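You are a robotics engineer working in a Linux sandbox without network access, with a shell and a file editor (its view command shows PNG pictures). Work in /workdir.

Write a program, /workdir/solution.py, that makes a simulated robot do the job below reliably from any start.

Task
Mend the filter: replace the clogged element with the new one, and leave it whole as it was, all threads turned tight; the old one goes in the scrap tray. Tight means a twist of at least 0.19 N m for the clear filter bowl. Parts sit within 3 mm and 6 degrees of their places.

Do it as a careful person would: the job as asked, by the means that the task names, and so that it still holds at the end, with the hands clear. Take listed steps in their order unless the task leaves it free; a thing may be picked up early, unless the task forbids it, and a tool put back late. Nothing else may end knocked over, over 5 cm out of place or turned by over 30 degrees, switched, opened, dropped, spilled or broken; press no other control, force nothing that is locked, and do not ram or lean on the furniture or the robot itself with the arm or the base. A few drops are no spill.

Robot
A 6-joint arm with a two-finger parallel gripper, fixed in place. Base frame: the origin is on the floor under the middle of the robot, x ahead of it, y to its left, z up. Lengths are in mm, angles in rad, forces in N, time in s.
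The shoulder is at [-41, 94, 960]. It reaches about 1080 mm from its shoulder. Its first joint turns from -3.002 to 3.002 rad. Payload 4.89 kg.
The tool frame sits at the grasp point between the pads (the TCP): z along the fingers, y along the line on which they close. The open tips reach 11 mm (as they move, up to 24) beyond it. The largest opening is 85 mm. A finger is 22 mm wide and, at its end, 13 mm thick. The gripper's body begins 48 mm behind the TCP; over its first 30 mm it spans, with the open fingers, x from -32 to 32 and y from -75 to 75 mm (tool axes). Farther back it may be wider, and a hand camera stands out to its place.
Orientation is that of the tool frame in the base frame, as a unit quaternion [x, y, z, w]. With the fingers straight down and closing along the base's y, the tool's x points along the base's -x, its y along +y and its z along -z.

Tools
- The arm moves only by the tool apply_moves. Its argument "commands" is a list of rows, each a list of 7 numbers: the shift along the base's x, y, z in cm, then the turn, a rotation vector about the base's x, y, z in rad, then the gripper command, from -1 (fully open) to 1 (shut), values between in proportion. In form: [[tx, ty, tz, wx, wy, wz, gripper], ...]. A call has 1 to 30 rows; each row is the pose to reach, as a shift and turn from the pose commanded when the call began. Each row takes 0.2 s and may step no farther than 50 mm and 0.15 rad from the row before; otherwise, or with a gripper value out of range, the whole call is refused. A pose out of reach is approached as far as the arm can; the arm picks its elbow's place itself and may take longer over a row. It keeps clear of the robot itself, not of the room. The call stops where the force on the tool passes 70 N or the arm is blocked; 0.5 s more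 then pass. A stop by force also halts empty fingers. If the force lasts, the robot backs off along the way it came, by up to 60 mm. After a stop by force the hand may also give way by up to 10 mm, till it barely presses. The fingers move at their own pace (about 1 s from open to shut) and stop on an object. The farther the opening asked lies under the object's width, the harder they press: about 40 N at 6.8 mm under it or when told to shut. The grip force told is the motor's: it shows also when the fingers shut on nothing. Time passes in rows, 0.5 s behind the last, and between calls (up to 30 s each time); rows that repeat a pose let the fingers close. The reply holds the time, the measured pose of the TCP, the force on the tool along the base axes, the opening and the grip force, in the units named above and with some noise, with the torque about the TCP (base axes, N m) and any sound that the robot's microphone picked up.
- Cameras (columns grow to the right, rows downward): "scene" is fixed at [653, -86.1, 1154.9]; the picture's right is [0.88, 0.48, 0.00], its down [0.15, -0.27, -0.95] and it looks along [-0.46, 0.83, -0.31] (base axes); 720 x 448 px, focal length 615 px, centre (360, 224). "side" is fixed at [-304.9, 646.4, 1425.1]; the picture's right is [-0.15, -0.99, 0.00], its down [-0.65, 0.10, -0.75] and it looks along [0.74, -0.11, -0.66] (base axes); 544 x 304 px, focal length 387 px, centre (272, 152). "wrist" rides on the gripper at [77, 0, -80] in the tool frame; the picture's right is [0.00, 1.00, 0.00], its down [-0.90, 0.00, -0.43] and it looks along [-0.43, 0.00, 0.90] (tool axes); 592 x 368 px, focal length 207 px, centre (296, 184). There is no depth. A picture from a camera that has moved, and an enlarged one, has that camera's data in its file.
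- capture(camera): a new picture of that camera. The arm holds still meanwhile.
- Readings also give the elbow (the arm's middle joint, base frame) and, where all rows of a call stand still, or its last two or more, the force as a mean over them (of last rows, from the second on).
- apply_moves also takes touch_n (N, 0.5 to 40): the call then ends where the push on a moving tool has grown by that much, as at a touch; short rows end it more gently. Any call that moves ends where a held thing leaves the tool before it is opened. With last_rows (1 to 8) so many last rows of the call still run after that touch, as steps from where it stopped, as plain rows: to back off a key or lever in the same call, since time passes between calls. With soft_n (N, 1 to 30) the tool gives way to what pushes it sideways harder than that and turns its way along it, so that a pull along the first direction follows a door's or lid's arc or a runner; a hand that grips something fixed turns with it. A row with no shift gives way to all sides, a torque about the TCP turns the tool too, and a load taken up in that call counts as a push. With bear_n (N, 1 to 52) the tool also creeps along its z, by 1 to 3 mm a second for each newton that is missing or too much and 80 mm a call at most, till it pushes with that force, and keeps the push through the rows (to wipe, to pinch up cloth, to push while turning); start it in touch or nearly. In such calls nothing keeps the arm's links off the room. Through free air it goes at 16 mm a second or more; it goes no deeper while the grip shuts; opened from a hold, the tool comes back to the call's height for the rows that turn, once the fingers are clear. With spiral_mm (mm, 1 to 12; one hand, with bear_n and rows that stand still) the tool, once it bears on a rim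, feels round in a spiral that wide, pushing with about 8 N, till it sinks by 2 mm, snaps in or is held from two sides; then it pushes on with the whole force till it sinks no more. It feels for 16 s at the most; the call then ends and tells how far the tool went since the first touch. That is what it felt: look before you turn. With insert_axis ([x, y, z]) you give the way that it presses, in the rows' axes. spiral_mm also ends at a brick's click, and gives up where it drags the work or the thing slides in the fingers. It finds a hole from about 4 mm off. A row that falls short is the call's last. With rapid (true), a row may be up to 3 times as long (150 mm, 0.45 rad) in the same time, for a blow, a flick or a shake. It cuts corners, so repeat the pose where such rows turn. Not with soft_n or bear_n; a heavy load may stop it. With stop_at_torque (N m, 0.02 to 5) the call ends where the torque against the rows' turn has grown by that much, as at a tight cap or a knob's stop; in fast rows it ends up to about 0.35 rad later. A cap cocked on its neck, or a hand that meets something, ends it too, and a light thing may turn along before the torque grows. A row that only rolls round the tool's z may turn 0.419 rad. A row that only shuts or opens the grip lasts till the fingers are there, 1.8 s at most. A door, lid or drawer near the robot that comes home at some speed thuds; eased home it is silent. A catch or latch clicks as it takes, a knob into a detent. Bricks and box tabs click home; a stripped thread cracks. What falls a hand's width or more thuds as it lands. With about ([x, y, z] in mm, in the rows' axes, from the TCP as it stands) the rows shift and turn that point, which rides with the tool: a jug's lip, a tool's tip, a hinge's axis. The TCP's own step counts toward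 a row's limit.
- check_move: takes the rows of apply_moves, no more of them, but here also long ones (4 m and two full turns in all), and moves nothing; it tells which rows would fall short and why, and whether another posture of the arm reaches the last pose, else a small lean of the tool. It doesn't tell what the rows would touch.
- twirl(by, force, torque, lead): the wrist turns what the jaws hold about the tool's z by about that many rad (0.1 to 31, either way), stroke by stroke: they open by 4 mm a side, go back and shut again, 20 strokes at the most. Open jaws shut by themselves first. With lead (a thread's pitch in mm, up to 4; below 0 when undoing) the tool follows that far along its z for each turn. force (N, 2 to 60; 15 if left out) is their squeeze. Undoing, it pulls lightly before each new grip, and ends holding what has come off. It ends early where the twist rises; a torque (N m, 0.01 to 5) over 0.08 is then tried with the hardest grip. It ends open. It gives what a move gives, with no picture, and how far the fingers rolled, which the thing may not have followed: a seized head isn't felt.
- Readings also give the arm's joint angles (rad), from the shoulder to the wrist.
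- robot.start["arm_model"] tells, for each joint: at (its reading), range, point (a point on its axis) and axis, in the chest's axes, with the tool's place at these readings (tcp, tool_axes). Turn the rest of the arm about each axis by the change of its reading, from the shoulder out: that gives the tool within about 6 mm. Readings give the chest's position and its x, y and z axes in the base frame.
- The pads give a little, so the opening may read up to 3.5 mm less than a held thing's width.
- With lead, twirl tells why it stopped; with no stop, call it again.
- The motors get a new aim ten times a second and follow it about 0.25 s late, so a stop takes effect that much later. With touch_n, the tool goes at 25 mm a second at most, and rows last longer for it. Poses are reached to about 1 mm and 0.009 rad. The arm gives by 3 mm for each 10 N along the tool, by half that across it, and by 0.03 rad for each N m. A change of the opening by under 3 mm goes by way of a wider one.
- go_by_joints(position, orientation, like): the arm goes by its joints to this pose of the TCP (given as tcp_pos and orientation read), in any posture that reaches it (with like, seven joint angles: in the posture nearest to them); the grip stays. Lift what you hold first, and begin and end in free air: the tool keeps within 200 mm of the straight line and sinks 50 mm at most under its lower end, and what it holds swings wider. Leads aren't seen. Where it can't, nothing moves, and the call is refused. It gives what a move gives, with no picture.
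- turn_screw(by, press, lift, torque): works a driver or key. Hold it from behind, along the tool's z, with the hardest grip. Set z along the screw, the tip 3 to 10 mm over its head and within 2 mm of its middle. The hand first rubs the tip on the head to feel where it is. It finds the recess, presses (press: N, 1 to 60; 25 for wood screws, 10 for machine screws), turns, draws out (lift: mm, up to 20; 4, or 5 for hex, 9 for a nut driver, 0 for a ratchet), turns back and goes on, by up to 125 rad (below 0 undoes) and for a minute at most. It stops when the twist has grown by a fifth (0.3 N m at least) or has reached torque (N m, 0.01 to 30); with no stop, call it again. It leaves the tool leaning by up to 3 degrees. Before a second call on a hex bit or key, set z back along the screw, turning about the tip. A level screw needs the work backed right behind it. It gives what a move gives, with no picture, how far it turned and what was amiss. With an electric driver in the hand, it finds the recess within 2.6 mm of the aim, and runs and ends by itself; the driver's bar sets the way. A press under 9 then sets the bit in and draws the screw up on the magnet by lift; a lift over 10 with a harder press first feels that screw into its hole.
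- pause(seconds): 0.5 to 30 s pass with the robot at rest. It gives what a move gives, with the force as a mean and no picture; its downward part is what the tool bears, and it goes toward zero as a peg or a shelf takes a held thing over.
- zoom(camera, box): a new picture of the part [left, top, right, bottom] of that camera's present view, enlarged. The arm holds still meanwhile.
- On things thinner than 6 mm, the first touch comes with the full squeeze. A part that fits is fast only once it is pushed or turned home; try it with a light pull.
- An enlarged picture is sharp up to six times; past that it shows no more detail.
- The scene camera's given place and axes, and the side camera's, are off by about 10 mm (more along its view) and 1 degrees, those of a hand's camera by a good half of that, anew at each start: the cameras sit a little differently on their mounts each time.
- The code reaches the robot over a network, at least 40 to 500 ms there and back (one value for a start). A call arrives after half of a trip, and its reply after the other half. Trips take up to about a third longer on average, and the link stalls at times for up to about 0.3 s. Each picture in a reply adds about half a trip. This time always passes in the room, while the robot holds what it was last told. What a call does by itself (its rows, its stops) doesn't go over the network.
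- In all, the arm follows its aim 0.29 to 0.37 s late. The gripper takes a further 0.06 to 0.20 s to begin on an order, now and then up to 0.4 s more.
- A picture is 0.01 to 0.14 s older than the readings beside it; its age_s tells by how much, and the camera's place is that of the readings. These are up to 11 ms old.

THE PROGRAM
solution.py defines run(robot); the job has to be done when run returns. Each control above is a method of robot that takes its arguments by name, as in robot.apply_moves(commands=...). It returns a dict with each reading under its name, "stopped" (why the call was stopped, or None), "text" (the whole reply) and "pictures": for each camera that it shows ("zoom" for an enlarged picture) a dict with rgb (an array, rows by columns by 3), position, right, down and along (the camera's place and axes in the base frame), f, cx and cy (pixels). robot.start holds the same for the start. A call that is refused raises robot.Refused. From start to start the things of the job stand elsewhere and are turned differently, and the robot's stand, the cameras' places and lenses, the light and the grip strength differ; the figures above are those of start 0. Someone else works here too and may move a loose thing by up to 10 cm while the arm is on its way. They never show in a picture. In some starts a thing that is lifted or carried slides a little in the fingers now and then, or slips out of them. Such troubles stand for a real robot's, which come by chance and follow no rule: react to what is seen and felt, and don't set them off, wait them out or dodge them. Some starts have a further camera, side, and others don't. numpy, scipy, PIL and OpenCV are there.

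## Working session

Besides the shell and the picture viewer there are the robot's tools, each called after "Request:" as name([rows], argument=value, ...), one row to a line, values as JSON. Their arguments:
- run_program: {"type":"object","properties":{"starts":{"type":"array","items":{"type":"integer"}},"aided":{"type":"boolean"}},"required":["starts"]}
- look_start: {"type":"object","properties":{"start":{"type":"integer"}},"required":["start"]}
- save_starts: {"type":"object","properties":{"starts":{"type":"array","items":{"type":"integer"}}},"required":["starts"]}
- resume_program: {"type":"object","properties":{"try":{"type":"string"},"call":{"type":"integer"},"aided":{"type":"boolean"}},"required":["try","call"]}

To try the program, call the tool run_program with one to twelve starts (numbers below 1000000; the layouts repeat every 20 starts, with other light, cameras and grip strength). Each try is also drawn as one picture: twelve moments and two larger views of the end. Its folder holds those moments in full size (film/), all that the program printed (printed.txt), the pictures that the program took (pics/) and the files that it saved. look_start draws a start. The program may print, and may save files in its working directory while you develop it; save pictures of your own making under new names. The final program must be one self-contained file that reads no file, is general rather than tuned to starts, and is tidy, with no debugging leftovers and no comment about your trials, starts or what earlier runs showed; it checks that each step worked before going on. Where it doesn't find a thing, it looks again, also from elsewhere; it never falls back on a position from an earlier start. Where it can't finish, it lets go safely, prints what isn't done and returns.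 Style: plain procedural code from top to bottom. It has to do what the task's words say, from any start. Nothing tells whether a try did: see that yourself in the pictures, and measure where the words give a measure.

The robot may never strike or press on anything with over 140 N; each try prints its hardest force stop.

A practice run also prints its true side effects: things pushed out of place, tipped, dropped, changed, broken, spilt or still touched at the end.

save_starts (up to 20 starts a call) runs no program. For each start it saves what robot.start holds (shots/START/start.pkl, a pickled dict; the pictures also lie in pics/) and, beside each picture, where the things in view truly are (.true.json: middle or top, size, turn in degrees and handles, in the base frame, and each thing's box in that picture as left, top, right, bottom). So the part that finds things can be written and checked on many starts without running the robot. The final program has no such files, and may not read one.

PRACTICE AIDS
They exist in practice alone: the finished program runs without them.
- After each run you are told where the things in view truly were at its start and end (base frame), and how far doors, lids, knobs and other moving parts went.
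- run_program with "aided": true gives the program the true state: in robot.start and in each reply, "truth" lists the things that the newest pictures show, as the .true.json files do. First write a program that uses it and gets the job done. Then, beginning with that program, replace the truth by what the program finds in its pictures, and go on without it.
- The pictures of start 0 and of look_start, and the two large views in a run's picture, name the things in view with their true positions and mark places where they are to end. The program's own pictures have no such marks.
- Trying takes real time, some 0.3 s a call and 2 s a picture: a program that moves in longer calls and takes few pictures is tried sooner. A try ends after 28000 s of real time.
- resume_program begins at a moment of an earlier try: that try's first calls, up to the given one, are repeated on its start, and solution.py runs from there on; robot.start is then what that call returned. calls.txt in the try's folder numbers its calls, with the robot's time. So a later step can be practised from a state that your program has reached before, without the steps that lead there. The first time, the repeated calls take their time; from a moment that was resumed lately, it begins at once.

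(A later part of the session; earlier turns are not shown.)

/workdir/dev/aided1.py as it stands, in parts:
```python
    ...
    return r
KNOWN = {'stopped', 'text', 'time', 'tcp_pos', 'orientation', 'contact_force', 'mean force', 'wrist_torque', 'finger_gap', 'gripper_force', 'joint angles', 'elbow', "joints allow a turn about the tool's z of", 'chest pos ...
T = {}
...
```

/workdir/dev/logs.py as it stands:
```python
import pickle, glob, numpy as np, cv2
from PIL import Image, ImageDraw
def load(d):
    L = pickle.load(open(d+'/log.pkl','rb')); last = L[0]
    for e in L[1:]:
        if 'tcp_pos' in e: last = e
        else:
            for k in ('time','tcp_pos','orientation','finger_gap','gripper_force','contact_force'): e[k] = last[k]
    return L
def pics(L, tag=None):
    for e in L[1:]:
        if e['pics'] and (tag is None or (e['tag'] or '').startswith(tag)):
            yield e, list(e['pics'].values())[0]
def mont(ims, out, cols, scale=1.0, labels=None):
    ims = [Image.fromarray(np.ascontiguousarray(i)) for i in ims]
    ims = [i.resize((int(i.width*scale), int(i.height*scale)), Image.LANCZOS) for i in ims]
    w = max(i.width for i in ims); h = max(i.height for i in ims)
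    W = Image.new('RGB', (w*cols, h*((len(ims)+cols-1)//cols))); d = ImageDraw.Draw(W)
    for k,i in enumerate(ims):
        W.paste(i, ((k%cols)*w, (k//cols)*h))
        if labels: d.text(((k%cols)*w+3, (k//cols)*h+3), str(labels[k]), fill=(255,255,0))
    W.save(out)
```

```bash
cd /workdir; cat > dev/v0.py <<'E'
import numpy as np, cv2, itertools
from scipy.spatial.transform import Rotation
from scipy.optimize import least_squares
UP = np.array([0,0,1.])
def unit(v): return v/np.maximum(np.linalg.norm(v,axis=-1,keepdims=True),1e-9)
def mounted(pic, mount):
    axes = np.column_stack([pic['right'], pic['down'], pic['along']])
    return dict(pic, eye=pic['position'] + axes @ mount[:3], axes=axes @ Rotation.from_rotvec(mount[3:]).as_matrix())
def project(view, points):
    q = (points - view['eye']) @ view['axes']
    return q[..., :2] / np.maximum(q[..., 2:],1) * view['f'] + [view['cx'], view['cy']]
def sample(image, pixels):
    from scipy.ndimage import map_coordinates
    at = [pixels[...,1]-.5, pixels[...,0]-.5]
    if image.ndim==2: return map_coordinates(image, at, order=1)
    return np.stack([map_coordinates(image[...,c], at, order=1) for c in range(image.shape[2])],-1)
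def laid(view, centres, axes, points):
    to_eye = view['eye'] - centres
    a = axes*np.where(np.sum(to_eye*axes,-1,keepdims=True)<0,-1,1)
    s = unit(np.cross(a,to_eye))
    return project(view, centres[:,None] + points @ np.stack([np.cross(s,a), s, a],1))
def arc(r,h,mid=0,half=180,n=36):
    t = np.radians(mid+half*(2*(np.arange(n)+.5)/n-1))
    return np.stack([np.c_[r*np.cos(t+d), r*np.sin(t+d), np.full(n,h)] for d in (0,.01)],1)
def edges(view, sigma):
    im = np.log(view['rgb'].astype(np.float32)+20)
    im = np.dstack([im.mean(2), 1.5*(im[...,0]-im[...,1]), 1.5*(im[...,2]-im[...,1])])
    im = cv2.GaussianBlur(im,(0,0),sigma)
    gx, gy = (cv2.Sobel(im,-1,*d)*(sigma/8) for d in ((1,0),(0,1)))
    return np.dstack([(gx*gx).sum(2),(gx*gy).sum(2),(gy*gy).sum(2)])
def edge_score(view, J, centres, axes, outline):
    px = laid(view, centres, axes, outline.reshape(-1,3)).reshape(len(centres),-1,2,2)
    t = unit(px[:,:,1]-px[:,:,0]); j = sample(J, px[:,:,0]); tx,ty = t[...,0],t[...,1]
    across = j[...,0]*ty*ty - 2*j[...,1]*tx*ty + j[...,2]*tx*tx
    along = j[...,0]+j[...,2]-across
    return np.log((4e-4+across)/(4e-4+0.5*along)).mean(1)
def fit(view, outline, poses, start, span, scale):
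    best = np.array(start,float); span=np.array(span,float); scale=np.array(scale,float)
    c,_ = poses(best[None]); ppm = view['f']/((c[0]-view['eye'])@view['axes'][:,2])
    for blur, step in ((1.0,1.3),(0.5,.5),(.3,.15),(.3,.05)):
        J = edges(view, max(1.0, blur*ppm))
        n = np.round(span/scale/step).astype(int) if blur==1 else np.full(len(best),2)
        for rep in range(1 if blur==1 else 6):
            G = best + np.array(list(itertools.product(*[range(-k,k+1) for k in n])))*step*scale
            s = edge_score(view, J, *poses(G), outline); b = G[s.argmax()]
            moved = np.abs(b-best)/step/scale; best = b
            if moved.max()<1.5: break
    return best, s.max()
def upright(G): return G, np.broadcast_to(UP,G.shape)
def calibrate(pics, seen, P0, fixed=False):
    def res(x):
        out=[]
        for p,s in zip(pics,seen):
            v0, v = mounted(p,np.zeros(6)), mounted(p,x[:6])
            q0, q = (s-v0['eye'])@v0['axes'], ((P0 if fixed else x[6:])-v['eye'])@v['axes']
            out += [*((unit(q)-unit(q0))*np.linalg.norm(q0)/0.1), (np.linalg.norm(q)-np.linalg.norm(q0))/1.5]
        return np.r_[out, x[:3]/6, x[3:6]/.012]
    r = least_squares(res, np.r_[np.zeros(6),P0], loss='soft_l1', x_scale=[1,1,1,.01,.01,.01,1,1,1])
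    return r.x[:6], r.x[6:], r.fun[:-6].reshape(-1,4)
E
cat > dev/t1.py <<'E'
import sys, time; sys.path.insert(0,'dev')
from logs import *
from v0 import *
np.set_printoptions(precision=2, suppress=True, linewidth=200)
CAP = np.concatenate([arc(16.5,0,n=48), arc(9.6,0,n=24), arc(8,-1.6,n=24)])
out={}
for d in sorted(glob.glob('runs/01[12]_*')):
    L = load(d); T = {t['name'][:3]: np.array(t.get('centre', t.get('top'))) for e in L[:4] for t in e['truth']}
    P = T['clo']+[0,0,27]; ps = [p for e,p in pics(L,'calib')]
    t0=time.time()
    fits = [fit(mounted(p,np.zeros(6)), CAP, upright, P, (14,14,10), (1,1,3)) for p in ps]
    m, X, res = calibrate(ps, [f[0] for f in fits], P)
    m2,_,_ = calibrate(ps, [f[0] for f in fits], P, True)
    out[d]=m2
    print(d[5:], X-P, m[:3], np.degrees(m[3:]), 'res', np.linalg.norm(res[:,:3],axis=1)*.1, res[:,3]*1.5, 'sc', np.array([f[1] for f in fits]).min().round(2), round(time.time()-t0,1))
pickle.dump(out, open('dev/mounts.pkl','wb'))
E
python3 dev/t1.py
```

```text
011_start1 [-0.61  0.2  -0.13] [-1.31  3.45  1.13] [-0.73 -0.16  0.05] res [0.16 0.12 0.04 0.15 0.14] [ 0.55 -0.55 -0.01  0.01 -0.  ] sc 2.44 2.6
011_start10 [-0.11  0.78 -0.25] [-1.6   1.26 -2.15] [0.59 0.16 0.08] res [0.11 0.13 0.03 0.24 0.17] [ 0.79  0.33  0.16 -1.2   0.33] sc 2.4 1.9
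011_start11 [-0.08  0.15  0.35] [-4.    0.47 -3.05] [ 0.66  0.12 -0.  ] res [0.11 0.11 0.09 0.02 0.07] [ 1.   -1.15  0.54 -0.4   0.08] sc 2.46 2.0
011_start13 [0.27 0.45 0.39] [4.48 2.69 1.65] [-0.02 -0.21 -0.23] res [0.12 0.08 0.04 0.14 0.07] [ 0.74  0.41 -0.26 -0.64  0.08] sc 2.38 2.3
011_start15 [ 0.13 -0.66  0.8 ] [-1.37  1.33  7.48] [-0.32  0.08 -0.11] res [0.23 0.28 0.08 0.08 0.02] [ 0.53  0.27  0.24 -0.72  0.2 ] sc 2.42 2.0
011_start19 [ 0.86  0.13 -0.46] [0.25 0.99 6.12] [-0.26  0.09 -0.13] res [0.07 0.08 0.03 0.13 0.18] [ 0.71 -0.15 -0.15 -0.28  0.18] sc 2.4 1.8
011_start4 [ 0.25  0.47 -0.22] [  4.36  -1.62 -10.41] [ 0.17  0.09 -0.14] res [0.07 0.08 0.01 0.06 0.06] [ 0.61  0.28 -0.11 -0.78 -0.33] sc 2.42 1.8
011_start5 [-0.72 -0.02  0.85] [ 1.31  3.17 -3.79] [ 0.03 -0.43 -0.13] res [0.08 0.12 0.15 0.03 0.07] [-0.29  0.5  -0.43  0.14 -0.21] sc 2.5 1.7
011_start6 [ 0.52 -0.49  0.48] [-6.29  5.35  0.87] [ 0.26 -0.31 -0.03] res [0.02 0.04 0.04 0.01 0.03] [ 0.56 -0.09 -0.18  0.06  0.03] sc 2.25 2.1
011_start7 [0.29 0.29 0.39] [-5.55 -4.7   9.74] [ 0.13 -0.25  0.  ] res [0.13 0.15 0.05 0.09 0.04] [ 0.57 -1.12  0.55 -0.81  0.3 ] sc 2.39 1.9
011_start8 [ 0.12 -0.41 -0.69] [ 1.8  -1.19 -3.62] [ 0.59  0.96 -0.11] res [0.07 0.1  0.09 0.12 0.1 ] [ 0.6   2.04 -0.17 -0.98 -0.1 ] sc 2.57 2.2
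011_start9 [-0.03 -0.64 -0.11] [-4.85 -0.34  8.84] [-0.49  0.05  0.05] res [0.36 0.23 0.05 0.11 0.07] [ 0.6  -2.76 -0.04  1.15  0.31] sc 2.28 2.6
012_start0 [0.49 0.13 0.41] [ 3.58  1.79 -2.51] [-0.23  0.17  0.06] res [0.03 0.02 0.05 0.1  0.4 ] [ 0.39  1.08 -0.23 -2.34 -0.13] sc 2.44 2.6
012_start12 [ 0.34  0.08 -0.01] [-4.46 -4.94 -5.74] [0.17 0.45 0.32] res [0.06 0.09 0.14 0.03 0.15] [ 0.14  0.65 -0.27 -0.45 -0.12] sc 2.52 2.4
012_start14 [ 0.5  -0.34  0.29] [-1.69 -0.65 -8.1 ] [ 0.22 -0.55 -0.2 ] res [0.14 0.1  0.04 0.17 0.2 ] [ 0.92 -0.77  0.65 -0.59 -0.49] sc 2.51 2.3
012_start16 [ 0.47 -0.17  0.53] [-0.75  7.42  6.25] [ 0.21  0.11 -0.31] res [0.11 0.45 0.15 0.05 0.  ] [ 2.17  0.06 -0.31  0.01 -0.42] sc 2.49 2.5
012_start17 [-0.57  0.27  0.23] [ 0.76 -1.83  3.63] [ 0.65 -0.93 -0.13] res [0.07 0.04 0.03 0.07 0.08] [ 0.66 -1.64  1.1   0.01  0.02] sc 2.36 2.2
012_start18 [ 0.55 -0.57  0.51] [ 0.46  5.41 -2.9 ] [-0.15 -0.58 -0.14] res [0.09 0.11 0.01 0.16 0.11] [ 0.65 -0.42 -0.04 -0.04 -0.19] sc 2.47 2.2
012_start22 [ 0.6  -0.15  0.29] [ 4.52 -1.18 -5.03] [ 0.23 -0.06  0.13] res [0.05 0.07 0.03 0.08 0.15] [ 0.42 -1.04 -0.2   0.1   0.33] sc 2.49 2.2
012_start25 [-0.41  0.06  0.73] [-0.76  6.22  5.89] [ 0.15 -0.6  -0.29] res [0.09 0.14 0.03 0.12 0.11] [ 0.6  -0.78 -0.5   1.25 -0.32] sc 2.53 1.8
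012_start27 [ 0.52 -0.47  1.54] [-2.45  2.63  3.72] [ 0.7  -0.38 -0.02] res [0.04 0.06 0.02 0.06 0.05] [-0.14 -0.67  1.    0.36  0.29] sc 2.4 2.3
012_start31 [ 0.01 -0.41  0.5 ] [-0.87 -4.66 -1.27] [ 0.13 -0.43 -0.11] res [0.11 0.1  0.02 0.07 0.04] [ 0.22  0.05 -0.45  0.71 -0.46] sc 2.56 1.9
012_start33 [-0.23  0.26 -0.15] [ 1.8  -1.25 -6.5 ] [-0.25  0.32  0.19] res [0.02 0.04 0.02 0.05 0.05] [ 0.09 -0.24  0.29 -0.69 -0.24] sc 2.54 1.9
012_start39 [ 0.9  -0.13 -0.62] [-2.9   0.22  1.42] [ 0.7  -0.35 -0.04] res [0.07 0.07 0.01 0.1  0.06] [ 0.61  0.69 -0.54  0.19 -0.35] sc 2.39 1.6
```

```bash
cd /workdir && ls && ls dev runs && cat dev/base.py && cat dev/aided1.py
```

```text
dev
ov.py
pics
runs
shots
solution.py
start0
dev:
aided1.py
base.py
col.py
logs.py
mont.py
mounts.pkl
t1.py
v0.py

runs:
002_start0
003_start0
004_start0
005_start0
006_start0
007_start0
008_start0
009_start0
010_start1
010_start2
010_start3
010_start4
011_start1
011_start10
011_start11
011_start13
011_start15
011_start19
011_start4
011_start5
011_start6
011_start7
011_start8
011_start9
012_start0
012_start12
012_start14
012_start16
012_start17
012_start18
012_start22
012_start25
012_start27
012_start31
012_start33
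012_start39
import numpy as np, pickle, re
from scipy.spatial.transform import Rotation as Rot
from PIL import Image
DOWN = Rot.from_quat([0,1,0,0])
S = {}
def ori(yaw, tilt=(0,0)):
    return Rot.from_rotvec([tilt[0], tilt[1], 0]) * Rot.from_euler('z', yaw) * DOWN
def init(robot, g=-1):
    S.update(robot=robot, last=robot.start, g=g)
def call(name, **kw):
    r = getattr(S['robot'], name)(**kw)
    if 'tcp_pos' in r: S['last'] = r
    return r
def pos(): return np.array(S['last']['tcp_pos'], float)
def rot(): return Rot.from_quat(S['last']['orientation'])
def yaw():
    j = S['last']['joint angles']; y = rot().apply([0,1,0]); a = np.arctan2(-y[0], y[1]); g = j[0]-j[6]
    return a + 2*np.pi*np.round((g-a)/(2*np.pi))
def tilt():
    return (rot()*ori(yaw()).inv()).as_rotvec()[:2]
def go(p=None, y=None, t=(0,0), g=None, step=40., astep=0.14, hold=0, **kw):
    p = pos() if p is None else np.array(p, float); y = yaw() if y is None else y
    if g is not None: S['g'] = g
    while True:
        p0, y0, t0, R0 = pos(), yaw(), tilt(), rot()
        n = int(max(1, np.ceil(np.linalg.norm(p-p0)/step), np.ceil((abs(y-y0)+np.linalg.norm(t-t0))/astep)))
        m = min(n, 30-hold, 20 if abs(y-y0) > 2.8 else 30)
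        rows = [[*((p-p0)*k/n/10), *(ori(y0+(y-y0)*k/n, t0+(t-t0)*k/n)*R0.inv()).as_rotvec(), S['g']] for k in range(1, m+1)]
        rows += [rows[-1]]*hold
        r = call('apply_moves', commands=[[float(x) for x in row] for row in rows], **kw)
        if 'out of reach' in r['text']: raise RuntimeError(r['text'])
        if r['stopped'] and not kw: raise RuntimeError(r['text'])
        if r['stopped'] or m == n: return r
def fine(p, y=None, t=(0,0), tol=0.3):
    y = yaw() if y is None else y
    for i in range(4):
        r = go(p, y, t)
        if np.linalg.norm(pos()-p) < tol: break
    return r
def grip(g, hold=1):
    S['g'] = g
    return call('apply_moves', commands=[[0,0,0,0,0,0,g]]*(1+hold))
def rel(d, n=1, w=(0,0,0), hold=0, **kw):
    rows = [[*(np.array(d)*k/n/10), *(np.array(w)*k/n), S['g']] for k in range(1,n+1)]
    rows += [rows[-1]]*hold
    return call('apply_moves', commands=[[float(x) for x in row] for row in rows], **kw)
def proj(pic, P):
    d = np.asarray(P, float) - pic['position']
    z = d @ pic['along']
    return np.stack([pic['cx'] + pic['f']*(d @ pic['right'])/z, pic['cy'] + pic['f']*(d @ pic['down'])/z], -1)
SIZES = {'scene': (720,448), 'side': (544,304), 'wrist': (592,368)}
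def zoom_at(cam, pic, P, k):
    W,H = SIZES[cam]; u,v = proj(pic, P); w,h = W/k, H/k
    l = float(np.clip(u-w/2, 0, W-w)); t = float(np.clip(v-h/2, 0, H-h))
    return call('zoom', camera=cam, box=[int(l), int(t), int(l+w), int(t+h)])
def look(cam, P, k):
    return zoom_at(cam, call('capture', camera=cam)['pictures'][cam], P, k)
def tr(cam='side'):
    r = call('capture', camera=cam)
    print('   TRUE', [(t['name'][:7], t['centre'], t['yaw'], t['tilt']) for t in r.get('truth', []) if 'centre' in t])
    return r
def show(tag, r):
    t = r['text'].replace('\n', '; ')
    t = re.sub(r"; (elbow|chest position|joint angles|joints allow a turn about the tool's z of|orientation): \[[^\]]*\]", '', t); t = re.sub(r'; chest axes: \[\[.*?\]\]', '', t)
    print('##', tag, '|', t, '| yaw %.3f' % yaw(), 'tilt', np.round(tilt(),3))
def gcmd(gap): return 1 - 2*gap/85.
def show(tag, r): LOG[-1]['show'] = tag
LOG = []
_call = call
def call(name, **kw):
    r = _call(name, **kw)
    e = {k: v for k, v in r.items() if k != 'pictures'}; e['name'] = name; e['kw'] = kw; e['tag'] = S.get('tag')
    e['pics'] = {c: {k: v for k, v in p.items()} for c, p in r['pictures'].items()}
    LOG.append(e)
    if r['stopped'] and 'asked' not in r['stopped']: print('STOP', S.get('tag'), r['stopped'][:100])
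    extra = [k for k in r if k not in KNOWN and not re.match(r'taken|.*times; it has|stopped in row', k)]
    if extra: print('EXTRA', S.get('tag'), {k: r[k] for k in extra})
    return r
KNOWN = {'stopped', 'text', 'time', 'tcp_pos', 'orientation', 'contact_force', 'mean force', 'wrist_torque', 'finger_gap', 'gripper_force', 'joint angles', 'elbow', "joints allow a turn about the tool's z of", 'chest position', 'chest axes', 'truth', 'pictures'}
T = {}
def upd(r):
    for t in r['truth']:
        if t['name'] in ('new element','clear filter bowl','clogged element','scrap tray'):
            T[t['name'].split()[0]] = t
def P(n): return np.array(T[n].get('centre', T[n].get('top')), float)
def wrist(P=None, k=1):
    if P is None: r = call('capture', camera='wrist')
    else:
        pic = dict(position=pos()+rot().apply([77,0,-80]), right=rot().apply([0,1,0]), down=rot().apply([-.9025,0,-.4305]), along=rot().apply([-.4305,0,.9025]), f=206.8, cx=296, cy=184)
        r = zoom_at('wrist', pic, P, k)
    upd(r); return r
def inhand(n):
    S['tag'] = 'inhand '+n
    wrist(pos()+[0,0,-5], 1.8)
    d = rot().inv().apply(P(n)-pos())
    if np.linalg.norm(d-[0,0,14]) > 1.8 or T[n]['tilt'] > 1: print('  inhand', n, 't', S['last']['time'], np.round(rot().inv().apply(P(n)-pos()),1), 'tilt', T[n]['tilt'], 'gap', S['last']['finger_gap'])
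def pick(n, dz, opening, y):
    S['tag'] = 'pick '+n
    c = P(n); go([c[0], c[1], 885], y, g=gcmd(opening))
    for z in (c[2]+dz+90, c[2]+dz+50, c[2]+dz):
        for i in range(3):
            go([c[0], c[1], z], y, step=15); wrist(c, 2.5)
            if np.linalg.norm(P(n)-c) < 2: break
            print('MOVED', n, 'at height', z, c, P(n)); c = P(n); go([pos()[0], pos()[1], 885])
            go([c[0], c[1], 885])
    fine(c+[0,0,dz], y); r = grip(1)
    inhand(n)
def run(robot):
    try: job(robot)
    except RuntimeError as e:
        print('ERR', S['tag'], re.sub(r'\n', '; ', str(e))[:120], '...', str(e)[-200:])
        call('pause', seconds=2); r = wrist(); call('capture', camera='scene'); print(T)
    finally: pickle.dump([{k:v for k,v in robot.start.items()}]+LOG, open('log.pkl','wb'))
def job(robot):
    init(robot); upd(robot.start)
    F = P('clogged'); az = np.arctan2(F[1], F[0]); y0 = az-0.16
    u = np.array([np.cos(y0), np.sin(y0), 0])
    S['tag'] = 'survey'
    go([F[0],F[1],1020]-40*u, y0); wrist()
    r = call('zoom', camera='wrist', box=[118,0,474,221]); upd(r)
    S['tag'] = 'calib'
    cap = F+[0,0,27]
    for dy, h, tl in ((0,110,0),(1.0,100,0.35),(2.3,60,0),(-1.0,70,0.3),(-2.6,60,0)):
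        y = y0+dy; t = -tl*np.array([-np.sin(y0), np.cos(y0)])
        go(cap - ori(y,t).apply([0,0,h]), y, t); wrist(cap, 4 if h>80 else 3)
    S['tag'] = 'unscrew'
    j1 = S['last']['joint angles'][0]
    lo, hi = j1-2.8, j1+2.8
    z = F[2]+19
    go([F[0],F[1],z], lo, step=15, g=gcmd(68))
    for s in range(3):
        fine([F[0],F[1],z], lo); grip(1)
        if s == 0: show('break', rel([0,0,0.16], n=5, w=(0,0,0.5)))
        dz = (hi-yaw())/np.pi
        r = rel([0,0,dz], n=16, w=(0,0,hi-yaw())); z += 5.6/np.pi; show('stroke', r)
        if s < 2: grip(gcmd(68), 0); rel([0,0,0], n=14, w=(0,0,lo-yaw()))
    r = rel([0,0,8], n=4, touch_n=10); show('pull', r)
    go([F[0],F[1],885], step=15); inhand('clear')
    best = max((min(np.linalg.norm(q[:2]-P('new')[:2]), np.linalg.norm(q[:2]-P('scrap')[:2])-50), i, q) for i,q in enumerate([F+d for d in ([-120,-70,0],[-130,50,0],[0,-115,0],[-170,-20,0])]))
    q = best[2]
    go([q[0],q[1],885], y0); inhand('clear')
    go([q[0],q[1],800], step=20); inhand('clear')
    r = rel([0,0,-24], n=8, touch_n=3); show('park', r); grip(gcmd(75)); go([q[0],q[1],885], step=25)
    wrist(q, 2.5)
    pick('clogged', 14, 55, y0)
    go([F[0],F[1],885], step=15); inhand('clogged')
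    c = P('scrap'); go([c[0],c[1],885]); inhand('clogged'); wrist()
    if np.linalg.norm((P('scrap')-c)[:2])>2: print('MOVED tray', c, P('scrap')); c = P('scrap'); go([c[0],c[1],885])
    go([c[0],c[1],800], step=20); inhand('clogged')
    r = rel([0,0,-24], n=8, touch_n=3); show('scrap', r); grip(gcmd(55)); go([c[0],c[1],885], step=25); wrist()
    pick('new', 14, 60, y0)
    go([pos()[0],pos()[1],885], step=20); inhand('new')
    go([F[0],F[1],885]); inhand('new')
    go([F[0],F[1],850], step=15); fine([F[0],F[1],848]); inhand('new')
    r = rel([0,0,-40], n=14, touch_n=5); show('insert', r); grip(gcmd(55)); go([F[0],F[1],885], step=25); wrist(cap, 3)
    pick('clear', 14, 75, y0)
    go([pos()[0],pos()[1],885], step=20); inhand('clear')
    go([F[0],F[1],885], hi); fine([F[0],F[1],885]); inhand('clear')
    go([F[0],F[1],835], step=10); fine([F[0],F[1],833]); inhand('clear')
    S['tag'] = 'screw'
    r = rel([0,0,-20], n=10, touch_n=4); show('touch', r)
    for s in range(4):
        r = rel([0,0,0], n=28, w=(0,0,lo-yaw()), bear_n=5, stop_at_torque=0.15); show('stroke', r)
        if r['stopped']: break
        z = pos()[2]; grip(gcmd(68), 0); rel([0,0,0], n=14, w=(0,0,hi-yaw())); fine([F[0],F[1],z], hi); grip(1)
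    tq = []
    for k in range(12):
        tq.append(rel([0,0,0], w=(0,0,-0.06))['wrist_torque'][2])
        if tq[-1] > 0.5: break
    print('tight', tq, S['last']['gripper_force'])
    grip(gcmd(70)); go([F[0],F[1],885], step=20); wrist(cap,3)
```

```bash
cd /workdir && cat dev/v0.py && cat dev/t1.py && cat dev/logs.py && cat dev/col.py && nproc && free -g
```

```text
import numpy as np, cv2, itertools
from scipy.spatial.transform import Rotation
from scipy.optimize import least_squares
UP = np.array([0,0,1.])
def unit(v): return v/np.maximum(np.linalg.norm(v,axis=-1,keepdims=True),1e-9)
def mounted(pic, mount):
    axes = np.column_stack([pic['right'], pic['down'], pic['along']])
    return dict(pic, eye=pic['position'] + axes @ mount[:3], axes=axes @ Rotation.from_rotvec(mount[3:]).as_matrix())
def project(view, points):
    q = (points - view['eye']) @ view['axes']
    return q[..., :2] / np.maximum(q[..., 2:],1) * view['f'] + [view['cx'], view['cy']]
def sample(image, pixels):
    from scipy.ndimage import map_coordinates
    at = [pixels[...,1]-.5, pixels[...,0]-.5]
    if image.ndim==2: return map_coordinates(image, at, order=1)
    return np.stack([map_coordinates(image[...,c], at, order=1) for c in range(image.shape[2])],-1)
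def laid(view, centres, axes, points):
    to_eye = view['eye'] - centres
    a = axes*np.where(np.sum(to_eye*axes,-1,keepdims=True)<0,-1,1)
    s = unit(np.cross(a,to_eye))
    return project(view, centres[:,None] + points @ np.stack([np.cross(s,a), s, a],1))
def arc(r,h,mid=0,half=180,n=36):
    t = np.radians(mid+half*(2*(np.arange(n)+.5)/n-1))
    return np.stack([np.c_[r*np.cos(t+d), r*np.sin(t+d), np.full(n,h)] for d in (0,.01)],1)
def edges(view, sigma):
    im = np.log(view['rgb'].astype(np.float32)+20)
    im = np.dstack([im.mean(2), 1.5*(im[...,0]-im[...,1]), 1.5*(im[...,2]-im[...,1])])
    im = cv2.GaussianBlur(im,(0,0),sigma)
    gx, gy = (cv2.Sobel(im,-1,*d)*(sigma/8) for d in ((1,0),(0,1)))
    return np.dstack([(gx*gx).sum(2),(gx*gy).sum(2),(gy*gy).sum(2)])
def edge_score(view, J, centres, axes, outline):
    px = laid(view, centres, axes, outline.reshape(-1,3)).reshape(len(centres),-1,2,2)
    t = unit(px[:,:,1]-px[:,:,0]); j = sample(J, px[:,:,0]); tx,ty = t[...,0],t[...,1]
    across = j[...,0]*ty*ty - 2*j[...,1]*tx*ty + j[...,2]*tx*tx
    along = j[...,0]+j[...,2]-across
    return np.log((4e-4+across)/(4e-4+0.5*along)).mean(1)
def fit(view, outline, poses, start, span, scale):
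    best = np.array(start,float); span=np.array(span,float); scale=np.array(scale,float)
    c,_ = poses(best[None]); ppm = view['f']/((c[0]-view['eye'])@view['axes'][:,2])
    for blur, step in ((1.0,1.3),(0.5,.5),(.3,.15),(.3,.05)):
        J = edges(view, max(1.0, blur*ppm))
        n = np.round(span/scale/step).astype(int) if blur==1 else np.full(len(best),2)
        for rep in range(1 if blur==1 else 6):
            G = best + np.array(list(itertools.product(*[range(-k,k+1) for k in n])))*step*scale
            s = edge_score(view, J, *poses(G), outline); b = G[s.argmax()]
            moved = np.abs(b-best)/step/scale; best = b
            if moved.max()<1.5: break
    return best, s.max()
def upright(G): return G, np.broadcast_to(UP,G.shape)
def calibrate(pics, seen, P0, fixed=False):
    def res(x):
        out=[]
        for p,s in zip(pics,seen):
            v0, v = mounted(p,np.zeros(6)), mounted(p,x[:6])
            q0, q = (s-v0['eye'])@v0['axes'], ((P0 if fixed else x[6:])-v['eye'])@v['axes']
            out += [*((unit(q)-unit(q0))*np.linalg.norm(q0)/0.1), (np.linalg.norm(q)-np.linalg.norm(q0))/1.5]
        return np.r_[out, x[:3]/6, x[3:6]/.012]
    r = least_squares(res, np.r_[np.zeros(6),P0], loss='soft_l1', x_scale=[1,1,1,.01,.01,.01,1,1,1])
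    return r.x[:6], r.x[6:], r.fun[:-6].reshape(-1,4)
import sys, time; sys.path.insert(0,'dev')
from logs import *
from v0 import *
np.set_printoptions(precision=2, suppress=True, linewidth=200)
CAP = np.concatenate([arc(16.5,0,n=48), arc(9.6,0,n=24), arc(8,-1.6,n=24)])
out={}
for d in sorted(glob.glob('runs/01[12]_*')):
    L = load(d); T = {t['name'][:3]: np.array(t.get('centre', t.get('top'))) for e in L[:4] for t in e['truth']}
    P = T['clo']+[0,0,27]; ps = [p for e,p in pics(L,'calib')]
    t0=time.time()
    fits = [fit(mounted(p,np.zeros(6)), CAP, upright, P, (14,14,10), (1,1,3)) for p in ps]
    m, X, res = calibrate(ps, [f[0] for f in fits], P)
    m2,_,_ = calibrate(ps, [f[0] for f in fits], P, True)
    out[d]=m2
    print(d[5:], X-P, m[:3], np.degrees(m[3:]), 'res', np.linalg.norm(res[:,:3],axis=1)*.1, res[:,3]*1.5, 'sc', np.array([f[1] for f in fits]).min().round(2), round(time.time()-t0,1))
pickle.dump(out, open('dev/mounts.pkl','wb'))
import pickle, glob, numpy as np, cv2
from PIL import Image, ImageDraw
def load(d):
    L = pickle.load(open(d+'/log.pkl','rb')); last = L[0]
    for e in L[1:]:
        if 'tcp_pos' in e: last = e
        else:
            for k in ('time','tcp_pos','orientation','finger_gap','gripper_force','contact_force'): e[k] = last[k]
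    return L
def pics(L, tag=None):
    for e in L[1:]:
        if e['pics'] and (tag is None or (e['tag'] or '').startswith(tag)):
            yield e, list(e['pics'].values())[0]
def mont(ims, out, cols, scale=1.0, labels=None):
    ims = [Image.fromarray(np.ascontiguousarray(i)) for i in ims]
    ims = [i.resize((int(i.width*scale), int(i.height*scale)), Image.LANCZOS) for i in ims]
    w = max(i.width for i in ims); h = max(i.height for i in ims)
    W = Image.new('RGB', (w*cols, h*((len(ims)+cols-1)//cols))); d = ImageDraw.Draw(W)
    for k,i in enumerate(ims):
        W.paste(i, ((k%cols)*w, (k//cols)*h))
        if labels: d.text(((k%cols)*w+3, (k//cols)*h+3), str(labels[k]), fill=(255,255,0))
    W.save(out)
import sys, json; sys.path.insert(0,'dev')
from logs import *
from base import proj
np.set_printoptions(precision=2, suppress=True, linewidth=200)
def col(p, P):
    u,v = proj(p, P); u,v = int(u), int(v)
    if not (1<=u<p['rgb'].shape[1]-1 and 1<=v<p['rgb'].shape[0]-1): return np.full(3,np.nan)
    return np.median(p['rgb'][v-1:v+2,u-1:u+2].reshape(-1,3),0)+.5
def lc(c): return np.array([np.log(c[0]/c[1]), np.log(c[2]/c[1]), np.log(c[1])])
rows={}
for d in sorted(glob.glob('runs/01[12]_*')):
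    L = load(d); T = {t['name'][:3]: np.array(t.get('centre', t.get('top'))) for e in L[:4] for t in e['truth']}
    F = T['clo']
    for cam, p in (('scene', L[0]['pictures']['scene']), ('wrist', list(pics(L,'survey'))[1][1])):
        b = np.nanmedian([col(p, [F[0]+dx, F[1]+dy, 740]) for dx,dy in ((-200,0),(-100,100),(-150,50),(100,120),(-150,-50),(-60,150),(-250,80))],0)
        rows.setdefault(cam+' bench', []).append(lc(b))
        if cam=='wrist':
            for n,P in (('tray', T['scr']), ('floor', [F[0], F[1]-260, 740]), ('block', F+[-30,-25,-27]), ('bench2', [F[0]-60,F[1]+200,740]),('bench3', [F[0]+60,F[1]-90,740])):
                rows.setdefault(cam+' '+n, []).append(lc(col(p,P))-lc(b))
    for e,p in pics(L,'inhand'):
        if not 360<p['f']<380: continue
        rgb = p['rgb']; n = e['tag'][7:]
        if n=='clear': continue
        rows.setdefault('hand '+n, []).append(lc(np.median(rgb[125:150,285:305].reshape(-1,3),0)+.5)-lc(b))
        rows.setdefault('finger', []).append(lc(np.median(rgb[300:330,130:160].reshape(-1,3),0)+.5)-lc(b))
for k,v in rows.items():
    v=np.array(v); print(k.ljust(14), 'min', np.nanmin(v,0), 'p10', np.nanpercentile(v,10,0), 'med', np.nanmedian(v,0), 'p90', np.nanpercentile(v,90,0), 'max', np.nanmax(v,0))
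2
               total        used        free      shared  buff/cache   available
Mem:               3           0           2           0           0           3
Swap:              0           0           0
```

View /workdir/start0/pics/000_scene.png

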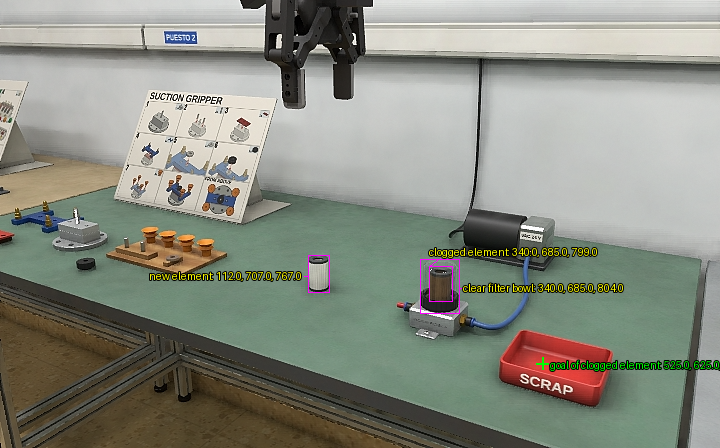

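```bash
cd /workdir && mkdir -p pics && cat > dev/m1.py <<'E'
import sys; sys.path.insert(0,'dev')
from logs import *
ims=[];lab=[]
for s in range(20):
    st = pickle.load(open(f'shots/{s}/start.pkl','rb'))
    ims.append(st['pictures']['scene']['rgb']); lab.append(f"{s} {list(st['pictures'])}")
    print(s, st['tcp_pos'], st['orientation'], [ (k, np.round(p['position']).tolist(), round(p['f'])) for k,p in st['pictures'].items() if k!='wrist'])
mont(ims,'pics/scenes.png',4,0.62,lab)
ims=[];lab=[]
for d in sorted(glob.glob('runs/01[12]_*'))[:20]:
    L=load(d); ims.append(list(pics(L,'survey'))[0][1]['rgb']); lab.append(d)
mont(ims,'pics/surveys.png',4,0.75,lab)
E
python3 dev/m1.py
```

```text
0 [294.3, 449.1, 1098.5] [0.0, 1.0, 0.0, 0.0] [('scene', [653.0, -86.0, 1155.0], 615), ('side', [-305.0, 646.0, 1425.0], 387)]
1 [167.2, 500.5, 1089.4] [0.0, 1.0, 0.0, 0.0] [('scene', [-296.0, 636.0, 1178.0], 615), ('side', [818.0, 153.0, 1382.0], 403)]
2 [535.9, 295.1, 1085.3] [0.0, 1.0, 0.0, 0.001] [('scene', [-37.0, 828.0, 1219.0], 615), ('side', [1096.0, 366.0, 1279.0], 357)]
3 [259.9, 385.2, 1102.0] [0.0, 1.0, 0.0, 0.0] [('scene', [-248.0, 572.0, 1135.0], 615), ('side', [1145.0, 268.0, 1311.0], 322)]
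4 [340.2, 302.3, 1074.9] [0.0, 1.0, 0.0, 0.0] [('scene', [-354.0, 343.0, 1147.0], 615), ('side', [1066.0, 539.0, 1806.0], 418)]
5 [438.4, 235.8, 1100.0] [0.0, 1.0, 0.0, 0.001] [('scene', [-178.0, 749.0, 1064.0], 615), ('side', [-383.0, 380.0, 1588.0], 418)]
6 [207.0, 498.7, 1041.7] [0.0, 1.0, 0.0, 0.0] [('scene', [805.0, -511.0, 1345.0], 615), ('side', [-21.0, 852.0, 1354.0], 418)]
7 [577.9, 279.9, 1046.0] [0.001, 1.0, 0.0, 0.0] [('scene', [-284.0, 364.0, 1201.0], 615), ('side', [964.0, 757.0, 1277.0], 409)]
8 [556.9, 200.0, 1048.9] [0.0, 1.0, 0.0, 0.0] [('scene', [-272.0, 606.0, 1094.0], 615), ('side', [1155.0, 261.0, 1319.0], 364)]
9 [485.4, 394.7, 1025.1] [0.0, 1.0, 0.0, 0.0] [('scene', [-186.0, 704.0, 1205.0], 615), ('side', [992.0, 609.0, 1352.0], 354)]
10 [49.9, 496.0, 1031.2] [0.0, 1.0, 0.0, 0.0] [('scene', [937.0, -174.0, 1049.0], 615), ('side', [-111.0, 783.0, 1480.0], 418)]
11 [114.7, 423.1, 997.0] [0.0, 1.0, 0.0, 0.0] [('scene', [618.0, -492.0, 1346.0], 615), ('side', [28.0, 867.0, 1549.0], 418)]
12 [165.4, 435.4, 1010.6] [0.0, 1.0, 0.0, 0.0] [('scene', [731.0, -81.0, 1152.0], 615), ('side', [-466.0, 848.0, 1551.0], 418)]
13 [347.9, 409.8, 999.9] [0.0, 1.0, 0.0, 0.0] [('scene', [855.0, -167.0, 1170.0], 615), ('side', [1210.0, 76.0, 1701.0], 418)]
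14 [264.1, 465.6, 1059.8] [0.0, 1.0, 0.0, 0.0] [('scene', [744.0, -55.0, 1083.0], 615), ('side', [850.0, 740.0, 1483.0], 361)]
15 [187.4, 405.3, 1007.8] [0.0, 1.0, 0.0, 0.0] [('scene', [605.0, -150.0, 1089.0], 605), ('side', [-178.0, 708.0, 1256.0], 418)]
16 [568.0, 35.9, 1033.7] [0.0, 1.0, 0.0, 0.0] [('scene', [-607.0, 239.0, 1381.0], 615), ('side', [875.0, 535.0, 1519.0], 359)]
17 [542.6, 177.4, 1051.7] [0.0, 1.0, 0.0, 0.0] [('scene', [555.0, -266.0, 1231.0], 615), ('side', [-509.0, 368.0, 1672.0], 418)]
18 [422.2, 378.9, 1001.3] [0.0, 1.0, 0.0, 0.0] [('scene', [606.0, -157.0, 1199.0], 615), ('side', [920.0, 714.0, 1523.0], 350)]
19 [-73.7, 448.7, 1085.9] [0.0, 1.0, 0.001, 0.001] [('scene', [-511.0, 659.0, 1244.0], 615), ('side', [810.0, 808.0, 1468.0], 283)]
```

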